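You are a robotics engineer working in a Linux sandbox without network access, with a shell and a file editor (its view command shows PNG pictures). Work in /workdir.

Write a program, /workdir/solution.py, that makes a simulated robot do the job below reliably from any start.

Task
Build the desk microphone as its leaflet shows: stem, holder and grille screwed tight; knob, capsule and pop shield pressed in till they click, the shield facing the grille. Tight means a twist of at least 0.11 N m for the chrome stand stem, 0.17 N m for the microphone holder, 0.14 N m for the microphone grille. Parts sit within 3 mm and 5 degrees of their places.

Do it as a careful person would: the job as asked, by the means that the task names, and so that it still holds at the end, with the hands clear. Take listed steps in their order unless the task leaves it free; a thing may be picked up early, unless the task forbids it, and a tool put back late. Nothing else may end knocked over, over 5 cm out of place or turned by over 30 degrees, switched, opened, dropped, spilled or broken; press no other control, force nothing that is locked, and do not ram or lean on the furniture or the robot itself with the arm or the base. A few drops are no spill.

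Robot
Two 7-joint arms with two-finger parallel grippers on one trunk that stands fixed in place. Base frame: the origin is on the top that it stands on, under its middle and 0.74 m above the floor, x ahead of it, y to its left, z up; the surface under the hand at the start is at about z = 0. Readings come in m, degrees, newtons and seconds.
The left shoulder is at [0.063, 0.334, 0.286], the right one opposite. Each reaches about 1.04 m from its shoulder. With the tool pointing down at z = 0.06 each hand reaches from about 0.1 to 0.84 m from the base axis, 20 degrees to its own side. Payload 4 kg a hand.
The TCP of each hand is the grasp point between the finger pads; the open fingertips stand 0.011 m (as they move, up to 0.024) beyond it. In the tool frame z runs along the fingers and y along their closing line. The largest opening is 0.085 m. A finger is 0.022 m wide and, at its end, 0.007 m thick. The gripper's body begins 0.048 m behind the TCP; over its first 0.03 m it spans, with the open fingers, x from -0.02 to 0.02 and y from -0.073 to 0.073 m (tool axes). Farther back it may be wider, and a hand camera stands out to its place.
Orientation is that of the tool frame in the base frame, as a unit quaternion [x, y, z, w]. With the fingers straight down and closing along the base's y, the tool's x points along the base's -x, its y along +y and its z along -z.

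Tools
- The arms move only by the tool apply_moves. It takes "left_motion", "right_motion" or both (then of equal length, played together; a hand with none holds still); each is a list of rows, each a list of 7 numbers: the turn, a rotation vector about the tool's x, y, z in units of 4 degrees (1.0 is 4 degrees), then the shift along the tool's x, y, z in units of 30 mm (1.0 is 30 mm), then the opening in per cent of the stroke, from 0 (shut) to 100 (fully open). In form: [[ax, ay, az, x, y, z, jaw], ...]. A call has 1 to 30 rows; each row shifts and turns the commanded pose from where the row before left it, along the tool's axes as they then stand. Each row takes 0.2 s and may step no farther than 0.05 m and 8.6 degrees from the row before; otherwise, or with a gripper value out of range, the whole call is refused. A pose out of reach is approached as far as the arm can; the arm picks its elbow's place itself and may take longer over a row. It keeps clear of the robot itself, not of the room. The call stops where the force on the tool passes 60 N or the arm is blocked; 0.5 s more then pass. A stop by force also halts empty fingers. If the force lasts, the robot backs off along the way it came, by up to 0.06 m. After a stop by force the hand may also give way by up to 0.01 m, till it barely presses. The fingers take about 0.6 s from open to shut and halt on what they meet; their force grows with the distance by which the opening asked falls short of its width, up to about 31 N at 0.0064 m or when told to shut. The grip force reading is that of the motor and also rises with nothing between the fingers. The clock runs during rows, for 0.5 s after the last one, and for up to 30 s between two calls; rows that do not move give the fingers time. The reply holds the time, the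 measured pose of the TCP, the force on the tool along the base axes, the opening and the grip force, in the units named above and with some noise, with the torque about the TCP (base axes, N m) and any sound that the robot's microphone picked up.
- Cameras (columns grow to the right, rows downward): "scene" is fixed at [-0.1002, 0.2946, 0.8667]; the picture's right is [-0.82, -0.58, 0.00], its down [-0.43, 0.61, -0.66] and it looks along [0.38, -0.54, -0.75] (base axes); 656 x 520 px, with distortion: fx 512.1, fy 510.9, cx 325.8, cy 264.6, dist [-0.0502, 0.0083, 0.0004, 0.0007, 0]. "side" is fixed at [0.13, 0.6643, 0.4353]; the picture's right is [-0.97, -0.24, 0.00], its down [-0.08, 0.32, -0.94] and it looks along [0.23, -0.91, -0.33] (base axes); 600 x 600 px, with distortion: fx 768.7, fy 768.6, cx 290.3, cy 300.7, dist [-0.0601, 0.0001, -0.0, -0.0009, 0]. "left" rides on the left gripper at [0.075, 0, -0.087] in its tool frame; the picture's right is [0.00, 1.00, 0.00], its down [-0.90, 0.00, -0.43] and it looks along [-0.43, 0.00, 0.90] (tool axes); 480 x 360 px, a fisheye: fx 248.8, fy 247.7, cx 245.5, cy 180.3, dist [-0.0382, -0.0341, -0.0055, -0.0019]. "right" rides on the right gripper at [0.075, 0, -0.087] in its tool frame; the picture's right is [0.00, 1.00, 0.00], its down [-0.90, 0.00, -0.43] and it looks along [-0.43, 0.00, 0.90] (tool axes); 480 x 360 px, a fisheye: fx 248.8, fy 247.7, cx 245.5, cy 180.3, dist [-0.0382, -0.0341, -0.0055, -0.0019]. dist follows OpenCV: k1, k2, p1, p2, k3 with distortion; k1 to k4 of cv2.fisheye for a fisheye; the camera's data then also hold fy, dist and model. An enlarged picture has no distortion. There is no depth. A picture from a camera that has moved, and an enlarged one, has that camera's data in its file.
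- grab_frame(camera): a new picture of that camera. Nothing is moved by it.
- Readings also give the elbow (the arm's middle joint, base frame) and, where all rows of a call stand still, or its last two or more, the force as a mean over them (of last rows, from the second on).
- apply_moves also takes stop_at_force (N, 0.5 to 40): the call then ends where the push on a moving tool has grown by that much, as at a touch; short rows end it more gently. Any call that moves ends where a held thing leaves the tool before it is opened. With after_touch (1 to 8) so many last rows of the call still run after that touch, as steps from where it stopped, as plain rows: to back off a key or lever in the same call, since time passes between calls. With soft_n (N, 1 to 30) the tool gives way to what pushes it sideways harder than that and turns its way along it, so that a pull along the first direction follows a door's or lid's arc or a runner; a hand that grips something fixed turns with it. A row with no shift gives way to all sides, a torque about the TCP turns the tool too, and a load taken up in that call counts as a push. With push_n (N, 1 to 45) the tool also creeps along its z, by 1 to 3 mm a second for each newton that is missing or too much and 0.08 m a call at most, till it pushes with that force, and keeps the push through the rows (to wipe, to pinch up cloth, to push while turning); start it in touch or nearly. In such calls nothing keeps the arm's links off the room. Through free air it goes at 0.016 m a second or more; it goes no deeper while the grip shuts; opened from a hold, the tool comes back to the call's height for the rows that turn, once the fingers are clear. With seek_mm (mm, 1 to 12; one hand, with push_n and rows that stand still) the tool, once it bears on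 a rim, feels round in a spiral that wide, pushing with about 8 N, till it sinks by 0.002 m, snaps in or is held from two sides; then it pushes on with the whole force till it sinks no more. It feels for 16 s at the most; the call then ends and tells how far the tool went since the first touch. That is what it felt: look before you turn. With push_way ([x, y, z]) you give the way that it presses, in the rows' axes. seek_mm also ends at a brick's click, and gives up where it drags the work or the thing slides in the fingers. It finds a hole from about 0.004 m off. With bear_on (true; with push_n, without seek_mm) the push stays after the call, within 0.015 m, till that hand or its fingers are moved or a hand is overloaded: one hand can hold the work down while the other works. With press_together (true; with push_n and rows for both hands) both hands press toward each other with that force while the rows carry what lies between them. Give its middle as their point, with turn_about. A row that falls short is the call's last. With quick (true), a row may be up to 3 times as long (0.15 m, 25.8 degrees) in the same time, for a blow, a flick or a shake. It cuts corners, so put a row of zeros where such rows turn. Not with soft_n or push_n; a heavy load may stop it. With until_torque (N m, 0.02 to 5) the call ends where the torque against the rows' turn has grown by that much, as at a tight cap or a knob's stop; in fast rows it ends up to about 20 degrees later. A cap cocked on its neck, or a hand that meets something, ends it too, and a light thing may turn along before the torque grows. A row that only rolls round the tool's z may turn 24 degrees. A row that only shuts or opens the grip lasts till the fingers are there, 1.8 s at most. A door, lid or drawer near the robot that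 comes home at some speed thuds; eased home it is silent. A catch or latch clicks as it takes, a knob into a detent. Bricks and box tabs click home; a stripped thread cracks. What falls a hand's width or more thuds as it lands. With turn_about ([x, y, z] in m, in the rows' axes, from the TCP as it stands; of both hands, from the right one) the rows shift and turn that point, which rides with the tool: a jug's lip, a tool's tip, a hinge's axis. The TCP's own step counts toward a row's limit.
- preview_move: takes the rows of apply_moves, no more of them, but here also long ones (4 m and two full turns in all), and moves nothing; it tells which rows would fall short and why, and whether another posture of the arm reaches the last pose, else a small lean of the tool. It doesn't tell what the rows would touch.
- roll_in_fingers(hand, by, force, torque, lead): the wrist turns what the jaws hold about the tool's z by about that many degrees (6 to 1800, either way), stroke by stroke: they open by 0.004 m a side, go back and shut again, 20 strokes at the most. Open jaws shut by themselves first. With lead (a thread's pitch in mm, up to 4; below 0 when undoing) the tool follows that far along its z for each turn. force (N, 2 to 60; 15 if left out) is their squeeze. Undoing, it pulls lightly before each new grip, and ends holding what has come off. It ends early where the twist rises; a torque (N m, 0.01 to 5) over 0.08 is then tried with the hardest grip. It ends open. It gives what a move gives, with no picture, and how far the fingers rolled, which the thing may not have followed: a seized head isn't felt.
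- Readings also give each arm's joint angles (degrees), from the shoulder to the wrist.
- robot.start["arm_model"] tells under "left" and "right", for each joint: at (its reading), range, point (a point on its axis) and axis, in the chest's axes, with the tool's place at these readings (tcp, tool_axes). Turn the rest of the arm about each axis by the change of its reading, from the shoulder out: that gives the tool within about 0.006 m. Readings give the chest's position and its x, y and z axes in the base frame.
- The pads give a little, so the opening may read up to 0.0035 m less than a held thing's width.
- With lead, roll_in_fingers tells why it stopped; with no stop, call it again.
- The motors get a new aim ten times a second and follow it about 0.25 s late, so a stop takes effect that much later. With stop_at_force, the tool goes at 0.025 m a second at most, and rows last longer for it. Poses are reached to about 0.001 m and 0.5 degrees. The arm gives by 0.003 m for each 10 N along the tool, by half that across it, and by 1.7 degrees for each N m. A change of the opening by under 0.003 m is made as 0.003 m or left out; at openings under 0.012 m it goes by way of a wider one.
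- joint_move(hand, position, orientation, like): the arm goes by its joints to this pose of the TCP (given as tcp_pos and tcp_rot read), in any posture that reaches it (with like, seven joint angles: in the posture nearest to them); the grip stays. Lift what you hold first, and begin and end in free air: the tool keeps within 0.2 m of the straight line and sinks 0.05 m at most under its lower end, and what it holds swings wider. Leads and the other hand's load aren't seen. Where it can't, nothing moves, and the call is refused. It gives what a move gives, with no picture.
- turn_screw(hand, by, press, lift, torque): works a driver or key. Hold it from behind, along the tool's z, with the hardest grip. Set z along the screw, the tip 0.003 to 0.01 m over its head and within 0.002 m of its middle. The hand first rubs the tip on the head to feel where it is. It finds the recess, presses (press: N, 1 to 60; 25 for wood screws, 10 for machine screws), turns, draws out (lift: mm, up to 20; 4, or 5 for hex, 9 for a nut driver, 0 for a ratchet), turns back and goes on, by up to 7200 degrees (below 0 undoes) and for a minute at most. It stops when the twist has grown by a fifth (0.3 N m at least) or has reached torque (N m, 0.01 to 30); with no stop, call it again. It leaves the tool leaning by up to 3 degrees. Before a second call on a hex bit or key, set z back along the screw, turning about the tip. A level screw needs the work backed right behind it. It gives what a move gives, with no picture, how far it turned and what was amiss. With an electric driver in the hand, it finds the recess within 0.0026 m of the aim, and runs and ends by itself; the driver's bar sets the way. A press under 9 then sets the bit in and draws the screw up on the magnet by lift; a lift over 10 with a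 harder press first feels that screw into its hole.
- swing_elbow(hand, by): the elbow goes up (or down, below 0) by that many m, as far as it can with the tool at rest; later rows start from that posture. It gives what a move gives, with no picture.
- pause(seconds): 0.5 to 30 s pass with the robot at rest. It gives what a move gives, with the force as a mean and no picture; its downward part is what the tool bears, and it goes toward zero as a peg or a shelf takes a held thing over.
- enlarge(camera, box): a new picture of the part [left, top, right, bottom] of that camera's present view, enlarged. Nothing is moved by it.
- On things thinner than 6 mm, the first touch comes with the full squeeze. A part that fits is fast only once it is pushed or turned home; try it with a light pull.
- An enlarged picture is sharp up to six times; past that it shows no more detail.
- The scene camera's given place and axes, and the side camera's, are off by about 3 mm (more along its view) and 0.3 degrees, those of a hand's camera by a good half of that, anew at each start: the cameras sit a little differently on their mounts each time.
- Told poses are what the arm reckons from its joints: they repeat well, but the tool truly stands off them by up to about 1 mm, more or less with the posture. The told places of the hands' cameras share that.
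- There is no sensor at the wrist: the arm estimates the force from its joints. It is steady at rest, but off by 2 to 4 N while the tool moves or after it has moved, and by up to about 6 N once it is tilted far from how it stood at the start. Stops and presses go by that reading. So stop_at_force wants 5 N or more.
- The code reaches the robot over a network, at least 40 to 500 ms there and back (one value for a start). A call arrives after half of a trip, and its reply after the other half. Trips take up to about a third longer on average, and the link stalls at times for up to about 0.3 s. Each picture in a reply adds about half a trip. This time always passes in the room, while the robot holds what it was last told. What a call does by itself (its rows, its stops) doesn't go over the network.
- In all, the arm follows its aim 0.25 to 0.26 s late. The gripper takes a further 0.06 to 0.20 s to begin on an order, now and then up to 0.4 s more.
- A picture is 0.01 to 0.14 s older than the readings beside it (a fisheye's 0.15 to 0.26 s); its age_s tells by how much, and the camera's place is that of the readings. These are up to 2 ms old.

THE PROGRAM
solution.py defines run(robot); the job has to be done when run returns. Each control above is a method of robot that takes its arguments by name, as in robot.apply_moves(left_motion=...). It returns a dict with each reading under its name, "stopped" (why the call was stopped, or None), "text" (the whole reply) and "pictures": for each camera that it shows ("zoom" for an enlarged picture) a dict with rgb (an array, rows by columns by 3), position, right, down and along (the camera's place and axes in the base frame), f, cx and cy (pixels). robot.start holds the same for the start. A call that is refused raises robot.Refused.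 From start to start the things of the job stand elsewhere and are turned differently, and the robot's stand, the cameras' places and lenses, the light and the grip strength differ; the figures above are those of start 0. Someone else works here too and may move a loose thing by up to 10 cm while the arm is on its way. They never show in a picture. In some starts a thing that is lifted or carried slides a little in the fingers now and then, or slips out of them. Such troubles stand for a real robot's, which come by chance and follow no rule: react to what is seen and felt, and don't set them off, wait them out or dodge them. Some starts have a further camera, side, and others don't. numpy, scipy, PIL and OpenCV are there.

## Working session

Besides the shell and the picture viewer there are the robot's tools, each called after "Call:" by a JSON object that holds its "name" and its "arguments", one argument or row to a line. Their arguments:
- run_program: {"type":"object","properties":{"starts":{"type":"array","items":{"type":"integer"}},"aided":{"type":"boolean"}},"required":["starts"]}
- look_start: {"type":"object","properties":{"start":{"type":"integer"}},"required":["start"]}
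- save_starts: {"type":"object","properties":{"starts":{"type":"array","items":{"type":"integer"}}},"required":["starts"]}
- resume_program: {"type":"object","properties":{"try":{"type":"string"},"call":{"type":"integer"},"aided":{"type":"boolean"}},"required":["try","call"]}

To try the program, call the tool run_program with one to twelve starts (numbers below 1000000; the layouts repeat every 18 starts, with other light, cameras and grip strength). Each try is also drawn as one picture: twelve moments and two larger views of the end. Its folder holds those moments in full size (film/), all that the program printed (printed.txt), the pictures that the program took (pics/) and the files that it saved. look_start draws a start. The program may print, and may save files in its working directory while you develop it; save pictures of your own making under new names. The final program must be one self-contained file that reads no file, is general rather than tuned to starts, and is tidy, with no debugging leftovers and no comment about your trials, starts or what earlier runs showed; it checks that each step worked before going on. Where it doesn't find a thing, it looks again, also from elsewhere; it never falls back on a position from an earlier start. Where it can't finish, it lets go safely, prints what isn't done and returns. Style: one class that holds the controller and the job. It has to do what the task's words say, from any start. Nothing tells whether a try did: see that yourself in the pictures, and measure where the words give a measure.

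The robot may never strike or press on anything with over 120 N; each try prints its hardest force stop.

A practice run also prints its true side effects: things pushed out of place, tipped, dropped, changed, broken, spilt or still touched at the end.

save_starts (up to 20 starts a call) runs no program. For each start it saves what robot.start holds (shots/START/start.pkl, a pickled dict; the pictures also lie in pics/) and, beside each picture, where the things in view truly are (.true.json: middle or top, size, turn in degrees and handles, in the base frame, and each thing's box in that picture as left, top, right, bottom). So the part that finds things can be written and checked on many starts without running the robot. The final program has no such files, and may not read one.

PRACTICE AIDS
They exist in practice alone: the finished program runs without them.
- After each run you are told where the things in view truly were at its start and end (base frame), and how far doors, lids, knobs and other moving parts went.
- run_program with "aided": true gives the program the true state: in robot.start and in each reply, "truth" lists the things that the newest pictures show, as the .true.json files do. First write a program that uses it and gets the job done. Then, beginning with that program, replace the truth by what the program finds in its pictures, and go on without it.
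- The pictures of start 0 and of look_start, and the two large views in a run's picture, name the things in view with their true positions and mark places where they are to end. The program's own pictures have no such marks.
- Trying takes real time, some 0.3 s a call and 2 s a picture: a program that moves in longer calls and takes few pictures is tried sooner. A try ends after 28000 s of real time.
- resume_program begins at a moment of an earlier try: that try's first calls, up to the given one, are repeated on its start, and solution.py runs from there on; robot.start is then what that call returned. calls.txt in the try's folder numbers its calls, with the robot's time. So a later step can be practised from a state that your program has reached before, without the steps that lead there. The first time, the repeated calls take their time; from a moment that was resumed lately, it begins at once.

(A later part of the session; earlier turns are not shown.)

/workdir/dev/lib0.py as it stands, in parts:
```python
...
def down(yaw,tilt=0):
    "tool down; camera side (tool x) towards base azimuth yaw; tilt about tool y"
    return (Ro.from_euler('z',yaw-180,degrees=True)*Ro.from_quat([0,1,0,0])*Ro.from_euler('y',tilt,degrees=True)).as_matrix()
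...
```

View /tmp/a.png

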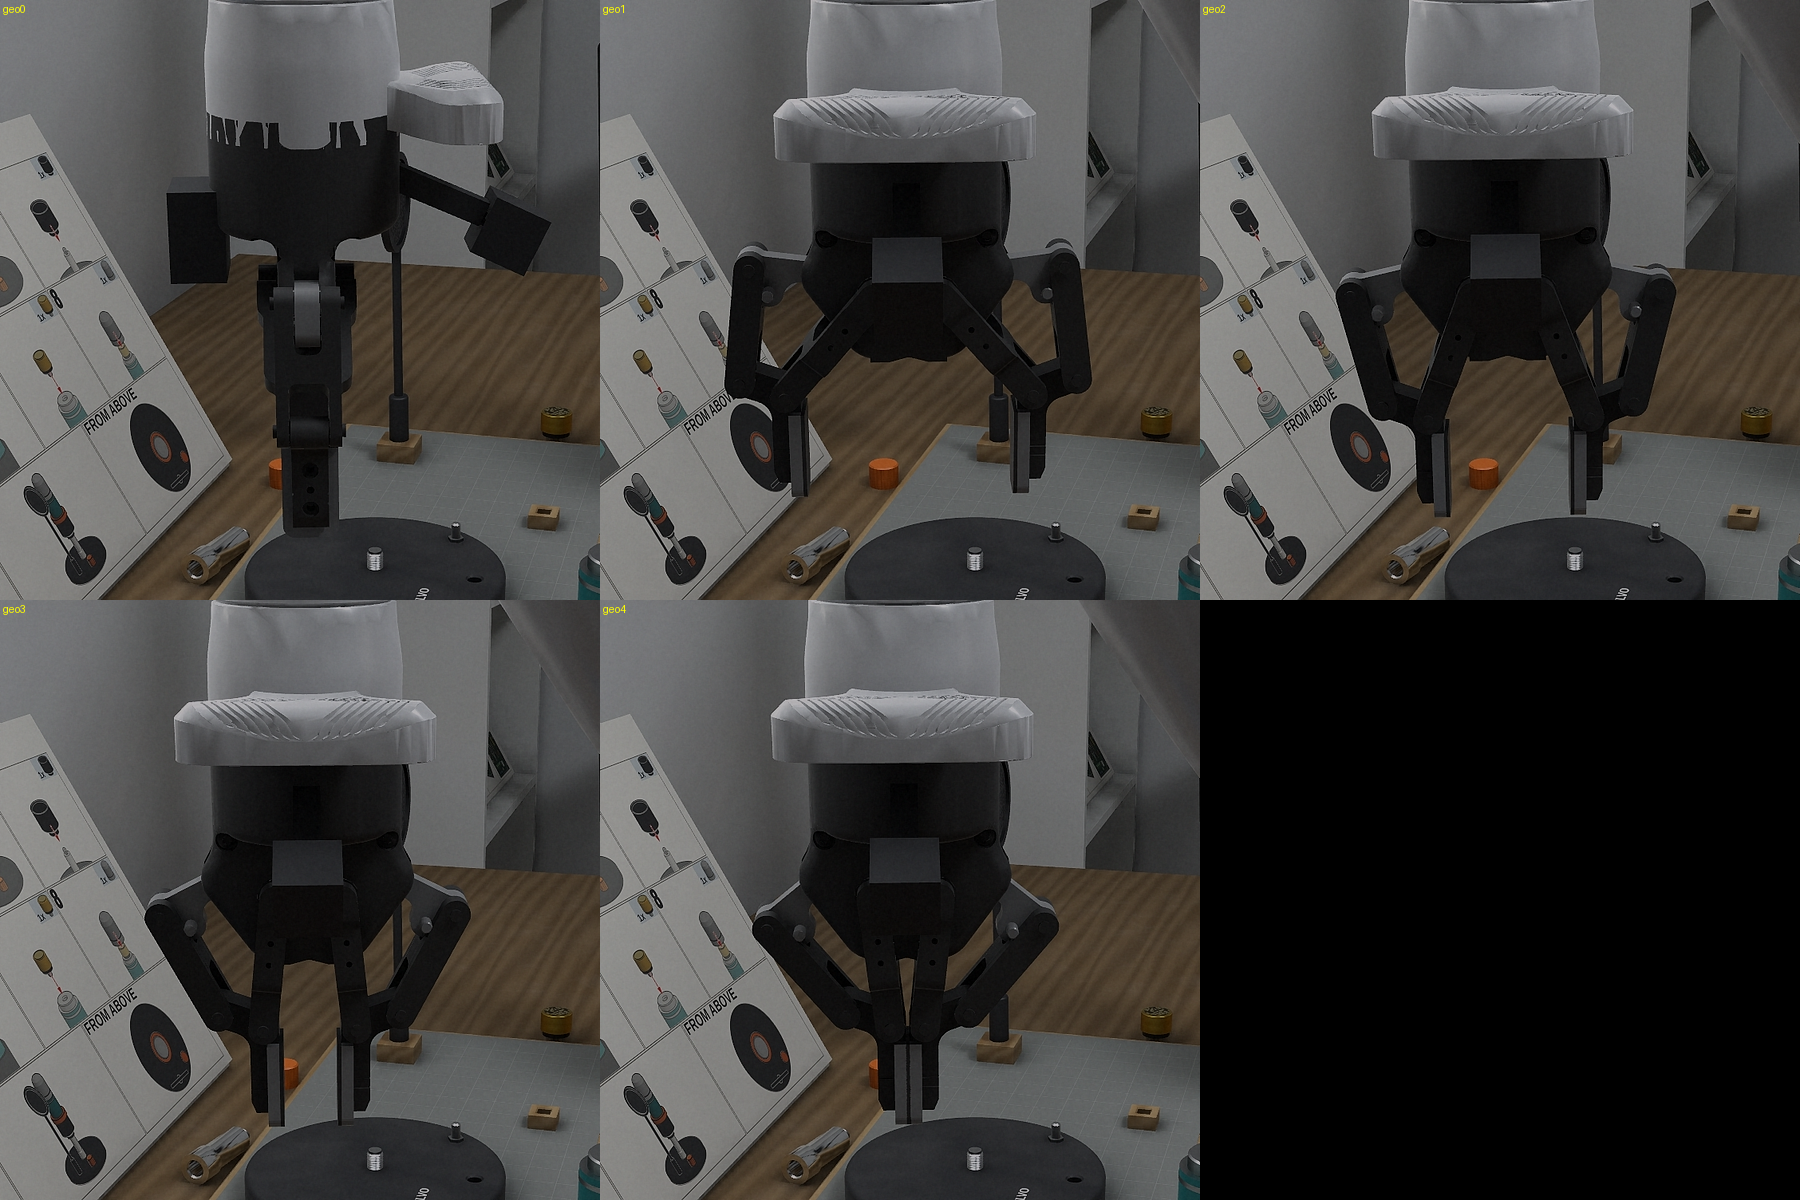

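```bash
cd /workdir; cat > dev/ov.py <<'E'
import pickle, numpy as np, cv2
def proj(c,P):
    v=np.atleast_2d(P)-c['position']; x=np.stack([v@c['right'],v@c['down'],v@c['along']],1)
    K=np.array([[c['f'],0,c['cx']],[0,c.get('fy',c['f']),c['cy']],[0,0,1]])
    if c.get('model')=='fisheye': return cv2.fisheye.projectPoints(x[None],np.zeros(3),np.zeros(3),K,c['dist'])[0][0]
    return cv2.projectPoints(x,np.zeros(3),np.zeros(3),K,c.get('dist'))[0][:,0]
def line(im,c,a,b,col=(0,255,0),s=1):
    u=proj(c,np.linspace(a,b,12))*s; cv2.polylines(im,[np.round(u).astype(np.int32)],False,col,1,cv2.LINE_AA)
def circ(im,c,p,r,col=(0,255,0),s=1):
    t=np.linspace(0,6.2832,40); u=proj(c,np.array(p)+r*np.stack([np.cos(t),np.sin(t),0*t],1))*s; cv2.polylines(im,[np.round(u).astype(np.int32)],False,col,1,cv2.LINE_AA)
def box(im,c,lo,hi,col=(0,255,0),s=1):
    import itertools
    V=np.array(list(itertools.product(*zip(lo,hi))))
    for a in V:
        for b in V:
            if (a!=b).sum()==1: line(im,c,a,b,col,s)
E
cat > /tmp/t.py <<'E'
import sys; sys.path.insert(0,'/workdir/dev')
from ov import *
import json
out=[]
for s in (2,3,13,15):
    d=pickle.load(open(f'shots/{s}/start.pkl','rb')); c=d['pictures']['scene']; S=1.5
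    im=cv2.resize(c['rgb'],None,fx=S,fy=S,interpolation=cv2.INTER_CUBIC)
    for z in (0,0.045): circ(im,c,[0,0,z],0.05,s=S)
    box(im,c,[-0.115,-0.03,0.075],[0.06,0.03,0.1],s=S)
    line(im,c,[0.0,0,0.1],[-0.25,0,0.8],(255,0,0),S)
    for y in (-.33,.33):
        for z in (0,0.157): circ(im,c,[0.06,y,z],0.047,s=S)
    T={t['name'].split()[-1]:t for t in json.load(open(f'shots/{s}/pics/000_scene.true.json'))['things']}
    L=np.array(T['leaflet']['centre']); a=np.radians(T['leaflet']['yaw']+90); ex=np.array([np.cos(a),np.sin(a),0]); ey=np.array([-np.sin(a),np.cos(a),0]); L[2]=0
    pr=[(-0.0965,0),(0.0965,0),(0.04,0.265)]
    for sy in (-.21,.21):
        for i in range(3):
            line(im,c,L+ex*pr[i][0]+ey*sy+[0,0,pr[i][1]],L+ex*pr[i-1][0]+ey*sy+[0,0,pr[i-1][1]],(255,0,255),S)
    B=np.array(T['board']['centre']); 
    for dx in (0.36,0.40): line(im,c,[B[0]+dx,-0.8,0],[B[0]+dx,0.8,0],(0,255,255),S)
    out.append(im)
cv2.imwrite('/tmp/a.png',np.vstack([np.hstack(out[:2]),np.hstack(out[2:])])[...,::-1])
E
python3 /tmp/t.py
```

```text
(no output)
```

View /tmp/a.png

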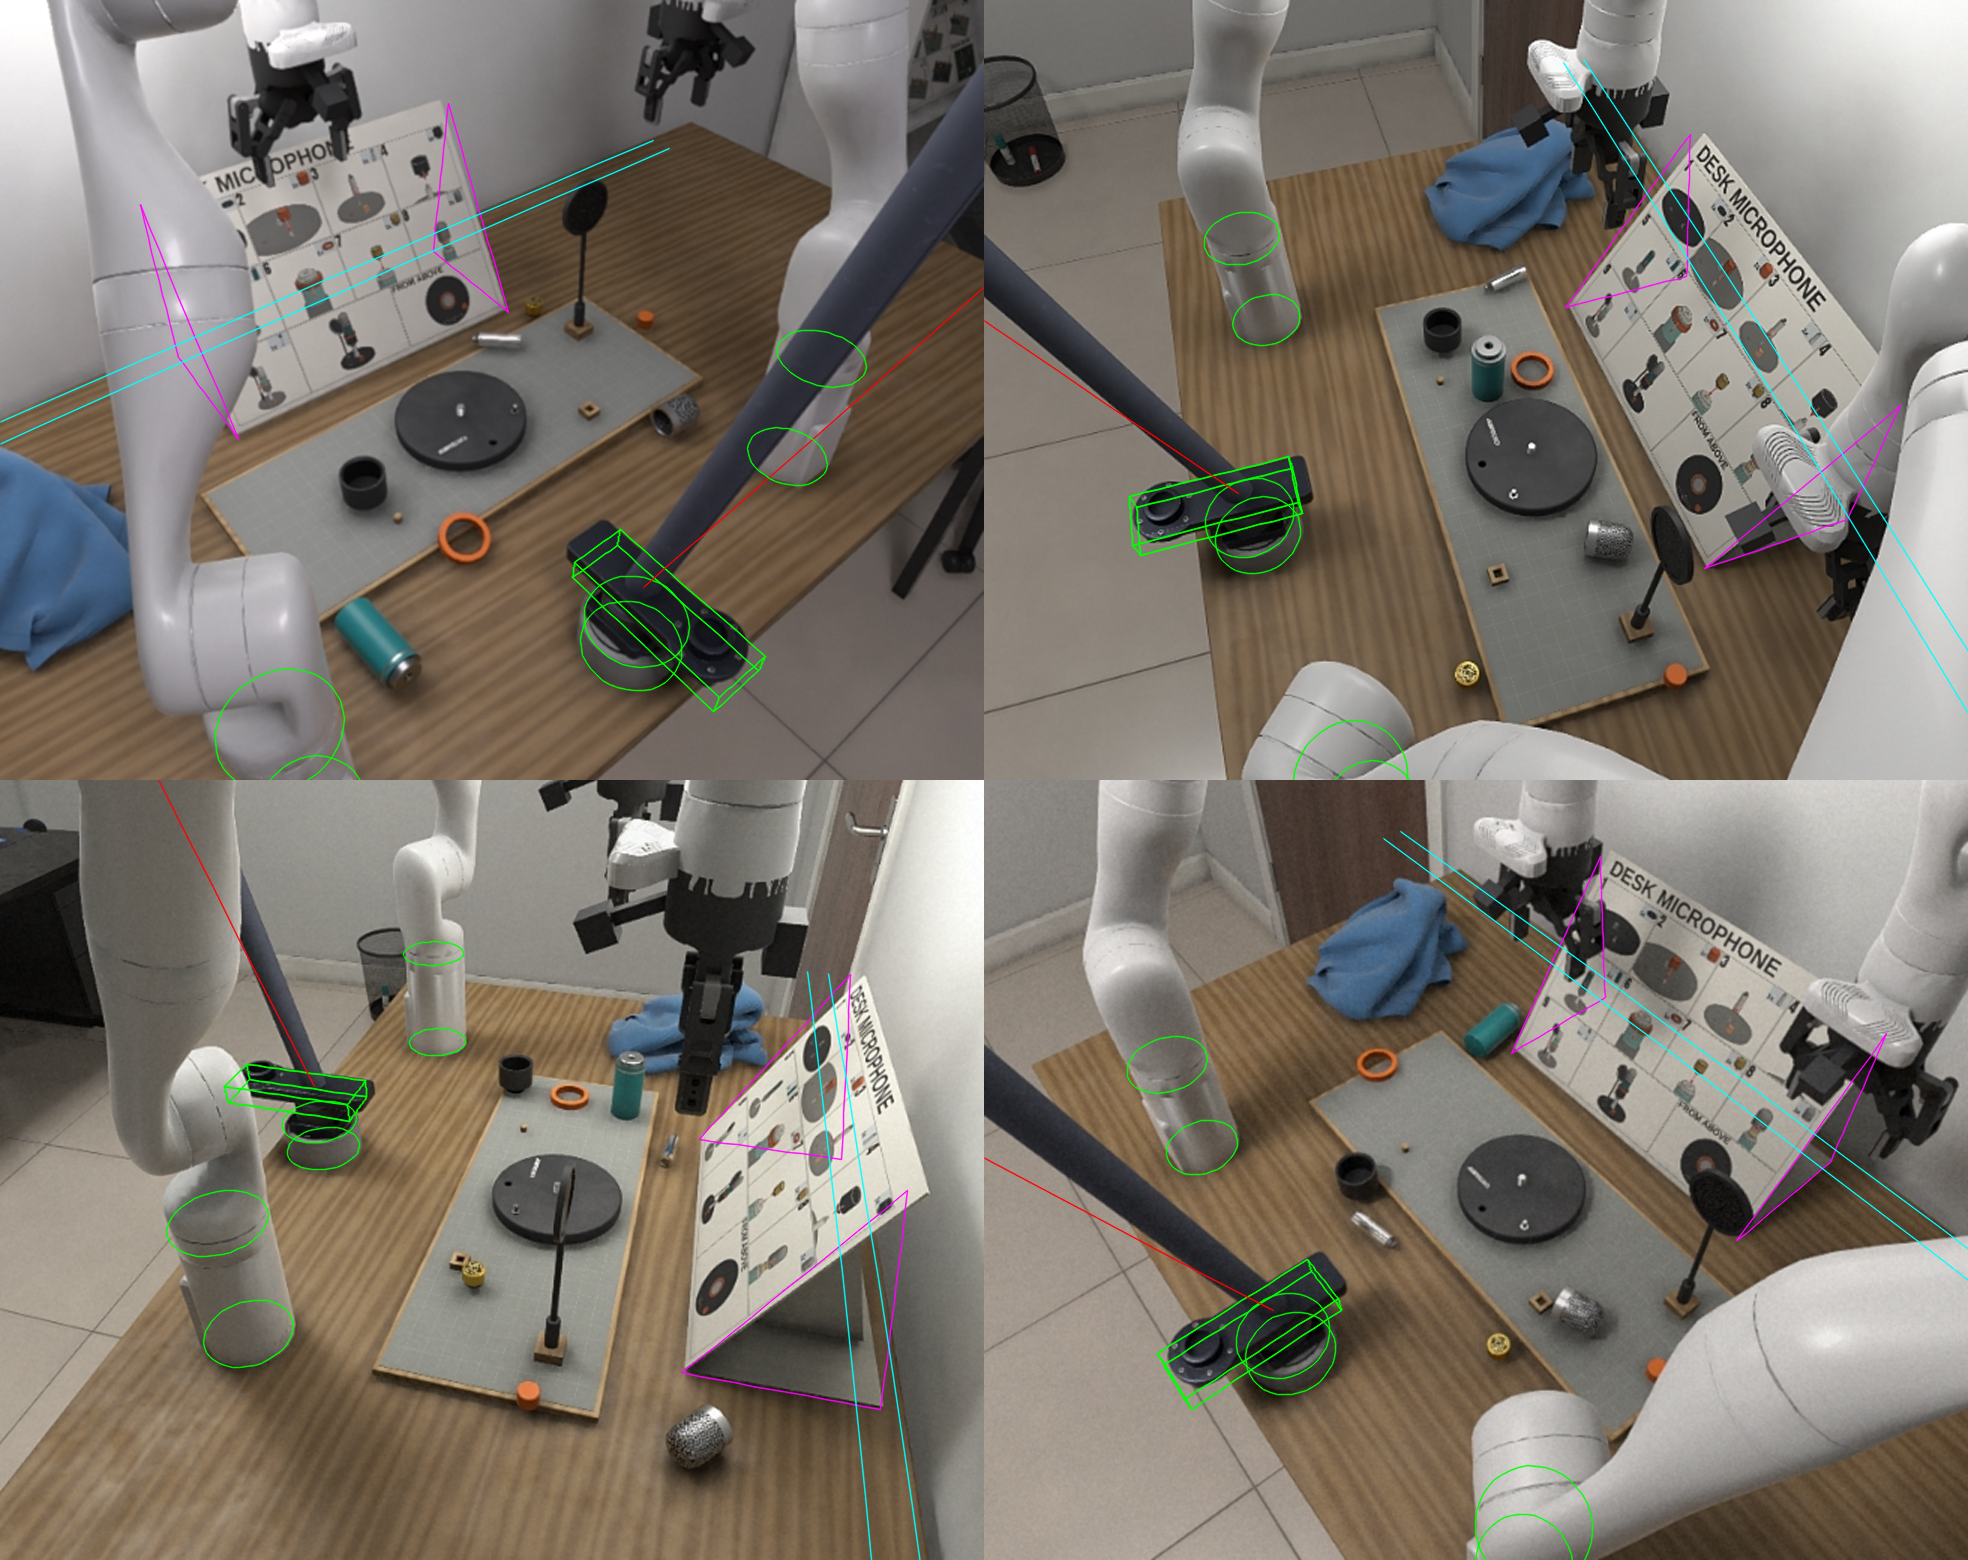

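```bash
mkdir -p /workdir/src; cd /workdir/src; cat > a_geometry.py <<'E'
"""Builds the desk microphone in the order of its leaflet.

Lengths are in metres and angles in degrees unless a name says otherwise. A pose is a 4 x 4 matrix in
the robot's base frame. A part's own frame has its origin in the middle of its foot and z along its axis.
"""
from functools import lru_cache
from types import SimpleNamespace

import cv2
import numpy as np
from scipy.optimize import least_squares
from scipy.spatial.transform import Rotation

HANDS = ("left", "right")
UP = np.array([0.0, 0.0, 1.0])


# ---------------------------------------------------------------- geometry

def unit(vector):
    vector = np.asarray(vector, float)
    return vector / np.maximum(np.linalg.norm(vector, axis=-1, keepdims=True), 1e-12)


def pose(position=(0, 0, 0), rotation=np.eye(3)):
    matrix = np.eye(4)
    matrix[:3, :3], matrix[:3, 3] = rotation, position
    return matrix


def twist_pose(twist):
    """The pose for three shifts and a rotation vector in radians."""
    return pose(twist[:3], Rotation.from_rotvec(twist[3:]).as_matrix())


def inverse(matrix):
    return np.linalg.inv(matrix)


def transform(matrix, points):
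    return np.asarray(points, float) @ matrix[:3, :3].T + matrix[:3, 3]


def shifted(matrix, shift):
    return pose(matrix[:3, 3] + shift, matrix[:3, :3])


def turn(axis, degrees):
    return Rotation.from_rotvec(unit(axis) * np.radians(degrees)).as_matrix()


def heading(degrees):
    return np.array([np.cos(np.radians(degrees)), np.sin(np.radians(degrees)), 0.0])


def azimuth(vector):
    return float(np.degrees(np.arctan2(vector[1], vector[0])))


def angle_between(first, second):
    return float(np.degrees(np.arccos(np.clip(unit(first) @ unit(second), -1, 1))))


def frame(z_axis, x_hint=(1.0, 0.013, 0.007)):
    """The rotation with this z axis whose x axis lies nearest to the hint."""
    z_axis = unit(z_axis)
    y_axis = unit(np.cross(z_axis, x_hint))
    return np.column_stack([np.cross(y_axis, z_axis), y_axis, z_axis])


def pointing_down(camera_azimuth):
    return frame(-UP, heading(camera_azimuth))


def blend(start, end, share):
    swing = Rotation.from_matrix(start[:3, :3].T @ end[:3, :3]).as_rotvec()
    return pose(start[:3, 3] + share * (end[:3, 3] - start[:3, 3]),
                start[:3, :3] @ Rotation.from_rotvec(share * swing).as_matrix())


def gap(start, end):
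    """The distance and the angle between two poses."""
    swing = Rotation.from_matrix(start[:3, :3].T @ end[:3, :3]).magnitude()
    return float(np.linalg.norm(end[:3, 3] - start[:3, 3])), float(np.degrees(swing))


def cylinder(start, end, radius):
    """The signed distance function of a cylinder."""
    start, end = np.asarray(start, float), np.asarray(end, float)
    middle, axis, half = (start + end) / 2, unit(end - start), np.linalg.norm(end - start) / 2

    def distance(points):
        offset = points - middle
        along = offset @ axis
        radial = np.sqrt(np.maximum(np.einsum("...i,...i", offset, offset) - along ** 2, 0)) - radius
        axial = np.abs(along) - half
        return np.minimum(np.maximum(radial, axial), 0) + np.hypot(np.maximum(radial, 0), np.maximum(axial, 0))
    return distance


def box(place, low, high):
    """The signed distance function of a box between two corners in the frame of a pose."""
    middle, half = np.add(low, high) / 2, np.subtract(high, low) / 2

    def distance(points):
        excess = np.abs((points - place[:3, 3]) @ place[:3, :3] - middle) - half
        return np.minimum(excess.max(-1), 0) + np.linalg.norm(np.maximum(excess, 0), axis=-1)
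    return distance


def clearance(centres, radii, obstacles):
    """The least room between sets of spheres and the obstacles, one value for each set."""
    room = np.full(centres.shape[:-2], 1.0)
    for obstacle in obstacles:
        room = np.minimum(room, (obstacle(centres) - radii).min(-1))
    return room

E
cat > b_arm.py <<'E'

# ---------------------------------------------------------------- arm and hand

CAMERA_MOUNT = pose([0.075, 0, -0.087], np.array([[0, 1, 0], [-0.9026, 0, -0.4305], [-0.4305, 0, 0.9026]]).T)
FULL_OPENING = 0.085
PAD_HALF_WIDTH, PAD_LENGTH = 0.011, 0.0375
ELBOW_SWINGS = (0, 35, -35, 70, -70)


def fingertip(opening):
    """How far the fingertips stand beyond the TCP at this opening."""
    return float(np.interp(opening, [0, 0.01, 0.022, 0.045, 0.06, 0.075, 0.085],
                           [0.0239, 0.0242, 0.0239, 0.0218, 0.0189, 0.0146, 0.0109]))


def finger_spheres(opening):
    """Rows of x, y, z and radius that cover both fingers in the tool frame."""
    half, tip = opening / 2, fingertip(opening)
    rows = [(x, half + 0.0035, tip - 0.0035 - 0.0075 * k, 0.0035) for x in (-0.0075, 0, 0.0075) for k in range(5)]
    rows += [(x, half + y, tip, 0.0) for x in (-PAD_HALF_WIDTH, PAD_HALF_WIDTH) for y in (0, 0.007)]
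    rows += [(x, half + 0.0085, tip - 0.01 - 0.009 * k, 0.005) for x in (-0.003, 0.003) for k in range(4)]
    knuckle = np.array([0.055 + 0.12 * opening, -0.061 - 0.27 * opening])
    for share in np.linspace(0, 1, 4):
        outer = knuckle + share * (np.array([half + 0.023, tip - 0.046]) - knuckle)
        inner = (1 - share) * np.array([0.0127, -0.078]) + share * np.array([half + 0.007, tip - 0.044])
        rows += [(x, *outer, 0.009) for x in (-0.007, 0.007)] + [(x, *inner, 0.006) for x in (-0.014, 0, 0.014)]
    rows = np.array(rows)
    return np.vstack([rows, rows * [1, -1, 1, 1]])


def palm_spheres():
    """Rows of x, y, z and radius that cover the gripper's body, the cameras and the wrist."""
    rows = [(0, 0, -0.068, 0.02), (0.082, 0, -0.102, 0.022), (0.055, 0, -0.115, 0.012), (0, 0, -0.31, 0.058)]
    rows += [(0, y, -0.085, 0.022) for y in (-0.022, 0.022)]
    rows += [(0.06, y, -0.148, 0.022) for y in (-0.03, 0, 0.03)]
    rows += [(-0.042, y, z, 0.018) for y in (-0.008, 0.008) for z in (-0.089, -0.107)]
    rows += [(0.022 * np.cos(a), 0.022 * np.sin(a), -0.11, 0.018) for a in np.radians(np.arange(0, 360, 45))]
    rows += [(0, 0, z, 0.044) for z in np.arange(-0.135, -0.3, -0.03)]
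    return np.array(rows)


def hand_spheres(*openings):
    return np.vstack([palm_spheres()] + [finger_spheres(opening) for opening in openings])


def carried_by(tools, spheres):
    """The spheres' centres at each of the tool poses."""
    return spheres[:, :3] @ np.swapaxes(tools[..., :3, :3], -1, -2) + tools[..., None, :3, 3]


def arm_chain(model, chest):
    """The joints of one arm in the base frame."""
    limits = np.array(model["range"], float)
    return SimpleNamespace(
        at=np.array(model["at"], float), low=limits[:, 0], high=limits[:, 1],
        point=transform(chest, model["point"]), axis=unit(model["axis"]) @ chest[:3, :3].T,
        tool=chest @ pose(model["tcp"], Rotation.from_matrix(np.array(model["tool_axes"]).T).as_matrix()))


def forward(arm, joints):
    """The tool poses, joint points and joint axes for rows of joint angles."""
    count = len(joints)
    rotation, shift = np.tile(np.eye(3), (count, 1, 1)), np.zeros((count, 3))
    points, axes = np.empty((count, 7, 3)), np.empty((count, 7, 3))
    for j in range(7):
        points[:, j], axes[:, j] = rotation @ arm.point[j] + shift, rotation @ arm.axis[j]
        angle = np.radians(joints[:, j] - arm.at[j])[:, None, None]
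        skew = np.cross(np.eye(3), arm.axis[j])
        rotation = rotation @ (np.eye(3) + np.sin(angle) * skew + (1 - np.cos(angle)) * (skew @ skew))
        shift = points[:, j] - rotation @ arm.point[j]
    tools = np.tile(np.eye(4), (count, 1, 1))
    tools[:, :3, :3], tools[:, :3, 3] = rotation @ arm.tool[:3, :3], rotation @ arm.tool[:3, 3] + shift
    return tools, points, axes


def wrapped(degrees):
    return (np.asarray(degrees) + 180) % 360 - 180


def solve_joints(arm, targets, seeds, rounds=12):
    """Joint angles that reach the targets with the seeds' elbow swing, and whether they do."""
    joints = np.array(seeds, float)
    for _ in range(rounds):
        tools, points, axes = forward(arm, joints)
        swing = Rotation.from_matrix(targets[:, :3, :3] @ np.swapaxes(tools[:, :3, :3], 1, 2)).as_rotvec()
        error = np.hstack([targets[:, :3, 3] - tools[:, :3, 3], 0.3 * swing])
        jacobian = np.concatenate([np.cross(axes, tools[:, None, :3, 3] - points), 0.3 * axes], 2)
        jacobian[:, 2] = 0
        normal = np.swapaxes(jacobian, 1, 2) @ jacobian + 1e-4 * np.eye(6)
        step = np.degrees(jacobian @ np.linalg.solve(normal, error[..., None]))[..., 0]
        joints += step / np.maximum(np.abs(step).max(1, keepdims=True) / 30, 1)
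    return joints, np.linalg.norm(error, axis=1) < 0.001


def postures(arm, targets):
    """For each target the postures with the elbow up: joint angles and whether they reach it."""
    seeds = np.array([[0, 20, swing, 90, 0, 70, 0] for swing in ELBOW_SWINGS], float)
    _, points, _ = forward(arm, seeds)
    wrists = targets[:, :3, 3] - 0.31 * targets[:, :3, 2] - arm.point[0]
    resting = points[:, 5] - arm.point[0]
    facing = np.arctan2(wrists[:, 1], wrists[:, 0])[:, None] - np.arctan2(resting[:, 1], resting[:, 0])
    seeds = np.tile(seeds, (len(targets), 1, 1))
    seeds[..., 0] = wrapped(np.degrees(facing)) * np.sign(arm.axis[0, 2])
    repeated = np.repeat(targets, len(ELBOW_SWINGS), 0)
    plain, reached = solve_joints(arm, repeated, seeds.reshape(-1, 7), 22)
    flipped, reached_flipped = solve_joints(arm, repeated, plain * [1, 1, 1, 1, 1, -1, 1] + [0, 0, 0, 0, 180, 0, 180], 6)
    shape = (len(targets), len(ELBOW_SWINGS))
    return (wrapped(np.concatenate([plain.reshape(*shape, 7), flipped.reshape(*shape, 7)], 1)),
            np.concatenate([reached.reshape(shape), reached_flipped.reshape(shape)], 1))


def strain(arm, joints):
    """How awkward postures are: near a joint's limit, a straight wrist or a low elbow; infinite if out of range."""
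    spare = np.minimum(joints - arm.low, arm.high - joints)
    comfortable = np.array([40, 25, 40, 10, 40, 15, 45])
    cost = 2 * (np.clip(1 - spare / comfortable, 0, 1) ** 2).sum(-1) + (joints[..., 2] / 70) ** 2
    cost += 2 * np.clip(1 - np.abs(joints[..., 5]) / 25, 0, 1) ** 2 + 2 * np.clip(1 - joints[..., 3] / 30, 0, 1) ** 2
    return np.where((spare > [5, 5, 5, 2, 8, 4, 8]).all(-1), cost, np.inf)


def limb_spheres(points):
    """Centres and radii of spheres along the upper arm and the forearm."""
    shares = np.linspace(0, 1, 7)[:, None]
    upper = points[..., 1:2, :] + shares[2:] * (points[..., 3:4, :] - points[..., 1:2, :])
    lower = points[..., 3:4, :] + shares[1:] * (points[..., 5:6, :] - points[..., 3:4, :])
    centres = np.concatenate([upper, lower], -2)
    return centres, np.full(centres.shape[-2], 0.058)

E
cat > /tmp/t.py <<'E'
exec(open('/workdir/src/a_geometry.py').read()+open('/workdir/src/b_arm.py').read())
import pickle,time
np.set_printoptions(precision=3,suppress=True,linewidth=150)
d=pickle.load(open('/workdir/shots/0/start.pkl','rb'))
chest=pose(d['chest position'],np.array(d['chest axes']).T)
L=arm_chain(d['arm_model']['left'],chest); R=arm_chain(d['arm_model']['right'],chest)
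print(forward(L,np.array([[51.1, 81.4, -77.3, 45.2, 74.9, 87.2, 85.0],[33.8, 30.0, -11.7, 56.5, 5.8, 94.0, 136.5]]))[0][:,:3,3])
for arm,y in((L,-0.15),(R,-0.15)):
  T=np.array([pose([0.335,y,0.1],pointing_down(a)) for a in range(0,360,90)])
  t=time.time(); q,ok=postures(arm,T); print(time.time()-t)
  c=np.where(ok,strain(arm,q),np.inf)
  for i in range(4): k=c[i].argmin(); print(q[i,k],c[i,k],ok[i].astype(int))
rng=np.random.default_rng(0)
T=np.array([pose([rng.uniform(.1,.5),rng.uniform(-.4,.2),0.03],turn(heading(rng.uniform(0,360)),rng.uniform(0,50))@pointing_down(rng.uniform(0,360))) for a in range(300)])
t=time.time(); q,ok=postures(R,T); print(time.time()-t, ok.mean(0), np.isfinite(np.where(ok,strain(R,q),np.inf).min(1)).mean())
E
python3 /tmp/t.py
```

```text
[[ 0.299 -0.299  0.036]
 [ 0.46  -0.003  0.364]]
0.009476900100708008
[ 60.071  44.28    0.     80.105   0.001  55.614 -60.06 ] 0.0 [1 1 1 1 1 1 1 1 1 1]
[  79.112   47.563   35.      81.077  -29.105   60.492 -128.474] 0.25 [1 1 1 1 1 1 1 1 1 1]
[ 60.073  44.278   0.     80.108   0.001  55.612 119.938] 0.0 [1 1 1 1 1 1 1 1 1 1]
[60.073 44.28   0.    80.104  0.001 55.615 29.938] 0.0 [1 1 1 1 1 1 1 1 1 1]
0.009109258651733398
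[ 32.978  22.351   0.    125.249   0.002  32.389 -32.975] 0.0 [1 1 1 1 1 1 1 1 1 1]
[ 32.972  22.353   0.    125.244   0.002  32.392  57.031] 0.0 [1 1 1 1 1 1 1 1 1 1]
[  6.469  27.008 -35.    124.305  26.34   35.95  119.739] 0.25 [1 1 1 1 1 1 1 1 1 1]
[  32.983   22.354    0.     125.243    0.002   32.392 -122.98 ] 0.0 [1 1 1 1 1 1 1 1 1 1]
0.10471510887145996 [0.947 0.947 0.947 0.947 0.947 0.947 0.947 0.947 0.947 0.947] 0.7766666666666666
```

```bash
cd /workdir/src; cat > c_parts.py <<'E'

# ---------------------------------------------------------------- the parts

def lathe(*profile):
    """A solid of revolution from (radius, height) corners in mm, listed from its foot round the outside."""
    profile = np.array(profile, float) / 1000
    radius, height = profile.max(0)
    solid = np.zeros((int(height / 1e-4) + 3, int(radius / 1e-4) + 8), np.uint8)
    mirrored = np.where(profile[:, :1] == 0, profile - [5e-4, 0], profile)
    cv2.fillPoly(solid, [np.round((mirrored / 1e-4 + [5, 1]) * 16).astype(np.int32)], 1, shift=4)
    solid = cv2.erode(solid, np.ones((3, 3), np.uint8), borderValue=0)[1:, 5:]
    solid[:, :2] = solid[:, 2:3]
    before, after = unit(profile - np.roll(profile, 1, 0)), unit(np.roll(profile, -1, 0) - profile)
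    crease = np.degrees(np.arccos(np.clip((before * after).sum(1), -1, 1)))
    return SimpleNamespace(profile=profile, radius=radius, height=height, solid=solid.astype(bool),
                           rims=profile[(crease > 25) & (profile[:, 0] > 0)])


SHAPES = {
    "knob": lathe((0, 12), (3.15, 12), (3.15, 1.4), (4.5, 0), (11, 0), (11, 16), (10, 17), (0, 17)),
    "stem": lathe((0, 13), (4.9, 13), (4.9, 1.4), (6.2, 0), (10.5, 0), (10.5, 16), (9, 19), (9, 54), (4.7, 54),
                  (4.7, 63), (3.7, 64), (0, 64)),
    "holder": lathe((0, 11), (4.9, 11), (4.9, 1.4), (6.2, 0), (13, 0), (13, 10), (25.5, 10), (25.5, 46), (23, 46),
                    (21.3, 44), (21.3, 16), (0, 16)),
    "body": lathe((0, 0), (19.5, 0), (21, 1.5), (21, 84), (17, 84), (17, 92), (16, 93), (5.3, 93), (4, 91.7), (4, 83),
                  (0, 83)),
    "ring": lathe((21.5, 1), (22.5, 0), (28, 0), (28, 12), (22.5, 12), (21.5, 11)),
    "capsule": lathe((0, 0), (4, 0), (4, 9), (11, 9), (11, 12), (12, 12), (12, 26), (11, 27), (0, 27)),
    "grille": lathe((0, 48), (17.3, 40), (17.3, 1), (18.3, 0), (21, 0), (21, 38), (19, 44), (14, 49), (7, 52), (0, 52)),
}

E
cat > e_control.py <<'E'

class MicrophoneBuilder:
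    """Drives both arms and their cameras, and does the job with them."""

    def __init__(self, robot):
        self.robot = robot
        self.state = dict(robot.start)
        chest = pose(self.state["chest position"], frame(self.state["chest axes"][2], self.state["chest axes"][0]))
        self.arms = {hand: arm_chain(self.state["arm_model"][hand], chest) for hand in HANDS}
        self.lenses = {hand: robot.start["pictures"][hand] for hand in HANDS}
        self.mount_error = {hand: np.eye(4) for hand in HANDS}
        self.aim = {hand: self.tool(hand) for hand in HANDS}
        self.jaws = {hand: FULL_OPENING for hand in HANDS}
        self.load = {hand: None for hand in HANDS}
        self.things = {}
        self.settled = True

    # ------------------------------------------------------------ readings and plain moves

    def call(self, control, **arguments):
        reply = getattr(self.robot, control)(**arguments)
        self.state.update(reply)
        if control not in ("enlarge", "preview_move"):
            self.settled = control == "pause"
        return reply

    def tool(self, hand):
        return pose(self.state[hand + "_tcp_pos"], Rotation.from_quat(self.state[hand + "_tcp_rot"]).as_matrix())

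    def joints(self, hand):
        return np.array(self.state[hand + "_joint angles"], float)

    def width(self, hand):
        return self.state[hand + "_gripper_width"]

    def settle(self):
        if not self.settled:
            self.call("pause", seconds=0.5)

    def row(self, hand, swing=(0, 0, 0), shift=(0, 0, 0)):
        opening = float(np.clip(100 * self.jaws[hand] / FULL_OPENING, 0, 100))
        return [float(a) / 4 for a in swing] + [float(s) / 0.03 for s in shift] + [opening]

    def rows_to(self, hand, target, speed):
        start = self.aim[hand]
        distance, angle = gap(start, target)
        swing = np.degrees(Rotation.from_matrix(start[:3, :3].T @ target[:3, :3]).as_rotvec())
        largest_turn = 20 if np.hypot(*swing[:2]) < 1e-6 and distance < 1e-6 else 8
        count = int(np.ceil(max(distance / (0.2 * speed), angle / largest_turn, 1)))
        step = (target[:3, 3] - start[:3, 3]) / count
        return [self.row(hand, swing / count, step @ blend(start, target, k / count)[:3, :3]) for k in range(count)]

    def line(self, hand, target, speed=0.18, **options):
        """Moves the tool in a straight line; tells whether it got there without a stop."""
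        rows = self.rows_to(hand, target, speed)
        start = self.aim[hand]
        for first in range(0, len(rows), 30):
            if self.call("apply_moves", **{hand + "_motion": rows[first:first + 30]}, **options)["stopped"]:
                way = target[:3, 3] - start[:3, 3]
                share = (self.tool(hand)[:3, 3] - start[:3, 3]) @ way / max(way @ way, 1e-12)
                self.aim[hand] = blend(start, target, np.clip(share, 0, 1)) if way @ way > 1e-6 else self.tool(hand)
                return False
        distance, angle = gap(self.tool(hand), target)
        arrived = distance < 0.008 and angle < 3
        self.aim[hand] = target if arrived else self.tool(hand)
        return arrived

    def set_jaws(self, hand, opening):
        self.jaws[hand] = opening
        self.call("apply_moves", **{hand + "_motion": [self.row(hand)]})

    # ------------------------------------------------------------ planned moves

    def obstacles(self, hand, ignore=()):
        """Distance functions of everything that this hand has to keep clear of."""
        found = [box(pose(), (-1, -2, -1), (2, 2, 0)), cylinder((0, 0, 0), (0, 0, 0.075), 0.052),
                 box(pose(), (-0.12, -0.032, 0.07), (0.072, 0.032, 0.11)), cylinder((0, 0, 0.1), (-0.27, 0, 1.1), 0.03)]
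        for side, arm in self.arms.items():
            found.append(cylinder(arm.point[0] * [1, 1, 0], arm.point[0] * [1, 1, 0] + 0.34 * UP, 0.052))
            if side != hand:
                points = forward(arm, self.joints(side)[None])[1][0]
                found += [cylinder(points[1], points[3] + 0.05 * unit(points[3] - points[1]), 0.065),
                          cylinder(points[3], points[5] + 0.05 * unit(points[5] - points[3]), 0.06),
                          box(self.tool(side), (-0.06, -0.075, -0.36), (0.105, 0.075, -0.03)),
                          box(self.tool(side), (-0.012, -0.057, -0.03), (0.012, 0.057, 0.024))]
        for name, place in self.things.items():
            if name not in ignore:
                found += solids(name, place)
        return found

    def envelope(self, hand, *openings):
        """Spheres in the tool frame round the hand and what it carries."""
        spheres = hand_spheres(*(openings or [self.width(hand)]))
        if self.load[hand]:
            spheres = np.vstack([spheres, part_spheres(self.load[hand].name, self.load[hand].place)])
        return spheres

    def room(self, hand, joints, spheres, obstacles):
        """The least room round the hand and round the limbs, for rows of joint angles."""
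        tools, points, _ = forward(self.arms[hand], joints)
        centres = carried_by(tools, spheres)
        limbs, radii = limb_spheres(points)
        own = np.linalg.norm(centres[:, :len(palm_spheres()), None] - limbs[:, None, :5], axis=-1)
        own = (own - spheres[:len(palm_spheres()), 3, None] - radii[:5]).min((1, 2))
        return clearance(centres, spheres[:, 3], obstacles), np.minimum(clearance(limbs, radii, obstacles), own)

    def raised(self, hand, joints, heights):
        """The postures that these lead to when the tool goes straight up to the heights, and which are sound."""
        arm = self.arms[hand]
        targets = forward(arm, joints)[0]
        rise = np.maximum(heights - targets[:, 2, 3], 0)
        sound = np.ones(len(joints), bool)
        stages = int(np.ceil(rise.max() / 0.05))
        for _ in range(stages):
            targets[:, 2, 3] += rise / stages
            before = joints
            joints, reached = solve_joints(arm, targets, joints, 5)
            sound &= reached & (np.abs(joints - before).max(1) < 30) & np.isfinite(strain(arm, joints))
        return joints, sound

    def best_postures(self, hand, tools):
        """For each tool pose the least awkward posture that keeps the limbs clear, and its cost."""
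        arm = self.arms[hand]
        joints, reached = postures(arm, tools)
        cost = np.where(reached, strain(arm, joints), np.inf)
        cost += 0.004 * np.abs(joints - self.joints(hand)).max(-1)
        usable = np.isfinite(cost)
        if usable.any():
            limbs = self.room(hand, joints[usable], palm_spheres(), self.obstacles(hand))[1]
            cost[usable] += np.where(limbs > 0.015, np.clip(0.05 - limbs, 0, None) * 30, np.inf)
        best = cost.argmin(1)
        return joints[np.arange(len(tools)), best], cost[np.arange(len(tools)), best]

    def route(self, hand, start, goal):
        """Postures to pass between two: straight up, over by the joints with room to spare, and straight down."""
        obstacles, spheres = self.obstacles(hand), self.envelope(hand)
        ends = np.array([start, goal])
        lowest = forward(self.arms[hand], ends)[0][:, 2, 3].min()
        heights = [lowest] + [h for h in (0.14, 0.19, 0.25, 0.32, 0.4, 0.48) if h > lowest + 0.02]
        options = []
        for height in heights:
            tops, sound = self.raised(hand, ends, height)
            if sound.all():
                options.append(list(tops))
        for first, last in options[::-1][:3]:
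            for fold in ([0, -15, 0, 0, 0, 0, 0], [0, -25, 0, 15, 0, 0, 0], [0, -10, 0, -15, 0, 0, 0]):
                options.append([first, (first + last) / 2 + fold, last])
            options.append([first, np.array([first[0], 5, 0, 85, 0, 90, first[6]]),
                            np.array([last[0], 5, 0, 85, 0, 90, last[6]]), last])
        for corners in options:
            path = np.vstack([np.linspace(a, b, int(np.abs(b - a).max() / 3) + 2) for a, b in zip(corners, corners[1:])])
            at_hand, at_limbs = self.room(hand, path, spheres, obstacles)
            if at_hand.min() > 0.025 and at_limbs.min() > 0.012:
                return corners
        return None

    def swing_to(self, hand, goal):
        """Goes by the joints, in hops short enough for the tool to stay near the straight line."""
        arm, start = self.arms[hand], self.joints(hand)
        for hops in range(1, 7):
            path = forward(arm, np.linspace(start, goal, 10 * hops + 1))[0][:, :3, 3]
            pieces = [path[10 * k:10 * k + 11] for k in range(hops)]
            if all(np.linalg.norm(piece - np.linspace(piece[0], piece[-1], 11), axis=1).max() < 0.1
                   and piece[:, 2].min() > piece[[0, -1], 2].min() - 0.03 for piece in pieces):
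                break
        for joints in np.linspace(start, goal, hops + 1)[1:]:
            target = forward(arm, joints[None])[0][0]
            try:
                reply = self.call("joint_move", hand=hand, position=target[:3, 3].tolist(), like=joints.tolist(),
                                  orientation=Rotation.from_matrix(target[:3, :3]).as_quat().tolist())
            except self.robot.Refused:
                return False
            self.aim[hand] = self.tool(hand) if reply["stopped"] else target
            if reply["stopped"]:
                return False
        return True

    def travel(self, hand, target, joints):
        """Takes the tool to a pose in the given posture, over everything in the way."""
        corners = self.route(hand, self.joints(hand), joints)
        if corners is None:
            return False
        rise = forward(self.arms[hand], np.array([self.joints(hand), corners[0]]))[0][:, 2, 3]
        if rise[1] - rise[0] > 0.003 and not self.line(hand, shifted(self.aim[hand], (rise[1] - rise[0]) * UP)):
            return False
        if not all(self.swing_to(hand, corner) for corner in corners[1:]):
            return False
        return gap(self.aim[hand], target) < (0.0002, 0) or self.line(hand, target)

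    def reach(self, hand, tools, costs=0.0, margin=0.02):
        """Takes the tool to the cheapest of these poses that it can get to; tells which, or None."""
        tools, spheres = np.array(tools), self.envelope(hand)
        joints, cost = self.best_postures(hand, tools)
        free = clearance(carried_by(tools, spheres), spheres[:, 3], self.obstacles(hand)) > margin
        cost = np.where(free, cost + costs, np.inf)
        for index in np.argsort(cost)[:6]:
            if np.isfinite(cost[index]) and self.travel(hand, tools[index], joints[index]):
                return index
        return None

    def park(self, hand):
        """Puts a hand out to its own side, where it is in nobody's way."""
        side = np.sign(self.arms[hand].point[0, 1])
        if self.tool(hand)[1, 3] * side > 0.58 and self.tool(hand)[2, 3] > 0.35:
            return True
        places = [pose((0.2, side * 0.66, 0.4), pointing_down(a)) for a in range(0, 360, 30)]
        return self.reach(hand, places) is not None

    # ------------------------------------------------------------ pictures

    def camera(self, hand):
        return self.tool(hand) @ CAMERA_MOUNT @ self.mount_error[hand]

    def shoot(self, hand, point, radius):
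        """An enlarged picture of the ball round a point, or None if the camera does not face it."""
        self.settle()
        lens = self.lenses[hand]
        local = transform(inverse(self.camera(hand)), point)
        if angle_between(local, UP) > 55:
            return None
        centre = lens_pixel(lens, local)
        half = max(lens["f"] * np.arctan(radius / np.linalg.norm(local)), 36)
        size = np.array(lens["rgb"].shape[1::-1])
        low, high = np.clip(centre - half, 0, size), np.clip(centre + half, 0, size)
        if (high - low).min() < 20:
            return None
        picture = self.call("enlarge", camera=hand, box=[int(v) for v in (*low, *high)])["pictures"]["zoom"]
        told = pose(picture["position"], frame(picture["along"], picture["right"]))
        return SimpleNamespace(rgb=picture["rgb"], f=picture["f"], centre=np.array([picture["cx"], picture["cy"]]),
                               told=told, place=told @ self.mount_error[hand], tool=told @ inverse(CAMERA_MOUNT),
                               opening=self.width(hand), hand=hand)

E
cat > d_vision.py <<'E'

def solids(name, place):
    """Distance functions that cover a thing."""
    if name == "board":
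        return [box(place, (-0.115, -0.3, 0), (0.115, 0.3, 0.012))]
    if name == "base":
        return [cylinder(*transform(place, [(0, 0, 0), (0, 0, 0.02)]), 0.08), cylinder(*transform(place, [(0, 0, 0), (0, 0, 0.033)]), 0.006)]
    if name == "leaflet":
        slope = place @ pose(rotation=turn((0, 1, 0), 30))
        return [box(slope, (0, -0.21, 0), (0.1, 0.21, 0.306)), box(place, (0.06, -0.21, 0), (0.2, 0.21, 0.1))]
    if name == "wall":
        return [box(place, (0, -2, 0), (1, 2, 2))]
    if name == "shield":
        return [cylinder(*transform(place, [(0, 0, 0), (0, 0, 0.17)]), 0.008),
                cylinder(*transform(place, [(-0.004, 0, 0.198), (0.004, 0, 0.198)]), 0.036)]
    if name.startswith('ball'): return [lambda P: np.linalg.norm(P-place[:3,3],axis=-1)-place[3,3]]
    shape = SHAPES[name]
    return [cylinder(*transform(place, [(0, 0, 0), (0, 0, shape.height)]), shape.radius)]


def lens_pixel(lens, local):
    """The pixel of a fisheye picture that shows a point of the camera's frame."""
    off_axis = np.radians(angle_between(local, UP))
    bent = off_axis * (1 + sum(k * off_axis ** (2 * n + 2) for n, k in enumerate(lens["dist"][:4])))
    return np.array([lens["cx"], lens["cy"]]) + np.array([lens["f"], lens.get("fy", lens["f"])]) * bent * unit(local[:2])

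E
cat > /workdir/dev/build.py <<'E'
import sys,glob
src=''.join(open(f).read() for f in sorted(glob.glob('/workdir/src/[a-y]_*.py')))
tail=open(sys.argv[1]).read() if len(sys.argv)>1 else open('/workdir/src/z_run.py').read()
open('/workdir/solution.py','w').write(src+tail)
E
cat > /workdir/dev/collect.py <<'E'

import pickle, json, time
def truth_things(b, truth):
    T={t['name'].split()[-1]:t for t in truth if 'size' in t}
    for n,t in T.items():
        c=np.array(t['centre']); R=turn(UP,t['yaw']+90)
        if n=='board': b.things[n]=pose(c*[1,1,0],R); b.things['wall']=pose([c[0]+0.4,0,0])
        elif n=='base': b.things[n]=pose(c*[1,1,0]+0.012*UP,R)
        elif n=='leaflet': b.things[n]=pose(c*[1,1,0]-0.0965*R[:,0],R)
        elif n=='shield': b.things[n]=pose(c*[1,1,0]+0.012*UP,R)
        else:
            P=pose(c); P[3,3]=np.hypot(t['size'][0],t['size'][2])/2; b.things['ball'+n]=P
    return T
def run(robot):
    b=MicrophoneBuilder(robot); T=truth_things(b,robot.start['truth']); D=[]
    print(sorted(T))
    def keep(tag,v):
        if v is not None: D.append(dict(vars(v),tag=tag))
    base=b.things['base'][:3,3]
    for h,ys in (('left',(0.33,0.08)),('right',(-0.17,-0.42))):
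        other='right' if h=='left' else 'left'
        print('park',b.park(other))
        for y in ys:
            k=b.reach(h,[pose((0.34,y,0.44),pointing_down(0))]); print('station',y,k,b.joints(h),b.state['time'])
            for x in (0.17,0.42):
                for dy in (-0.12,0.12): keep('survey',b.shoot(h,np.array([x,y+dy,0]),0.17))
        k=b.reach(h,[pose(base+[0,0,0.16],pointing_down(a)) for a in range(0,360,10)],np.zeros(36))
        q=b.joints(h); tool=b.aim[h]
        for j7 in (-120,0,120):
            q[6]=j7; b.swing_to(h,q)
            keep('base',b.shoot(h,base+0.02*UP,0.1)); keep('stud',b.shoot(h,base+[-0.025,-0.025,0.025],0.05))
        for n,t in T.items():
            if n in('board','base','leaflet'): continue
            c=np.array(t['centre'])
            mine='left' if c[1]>-0.1 else 'right'
            if mine!=h: continue
            hs=(0.11,0.15,0.2,0.25,0.3)
            tools=[pose(c+[0,0,z+(0.1 if n=='shield' else 0)],pointing_down(a)) for z in hs for a in range(0,360,30)]
            k=b.reach(h,tools,np.repeat(hs,12)*20,margin=0.03); print(n,k,b.joints(h),b.state['time'])
            if k is None: continue
            q=b.joints(h)
            for j7 in ((-120,0,120) if q[6]<0 else (120,0,-120)):
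                q[6]=j7
                path=np.linspace(b.joints(h),q,20)
                if b.room(h,path,b.envelope(h),b.obstacles(h))[0].min()<0.015: print('skip'); continue
                b.swing_to(h,q); keep(n,b.shoot(h,c,0.12 if n=='shield' else np.hypot(t['size'][0],t['size'][2])/2+0.012))
    pickle.dump(dict(views=D,truth=T),open('data.pkl','wb'))
E
cd /workdir; python3 dev/build.py dev/collect.py
```

```text
(no output)
```

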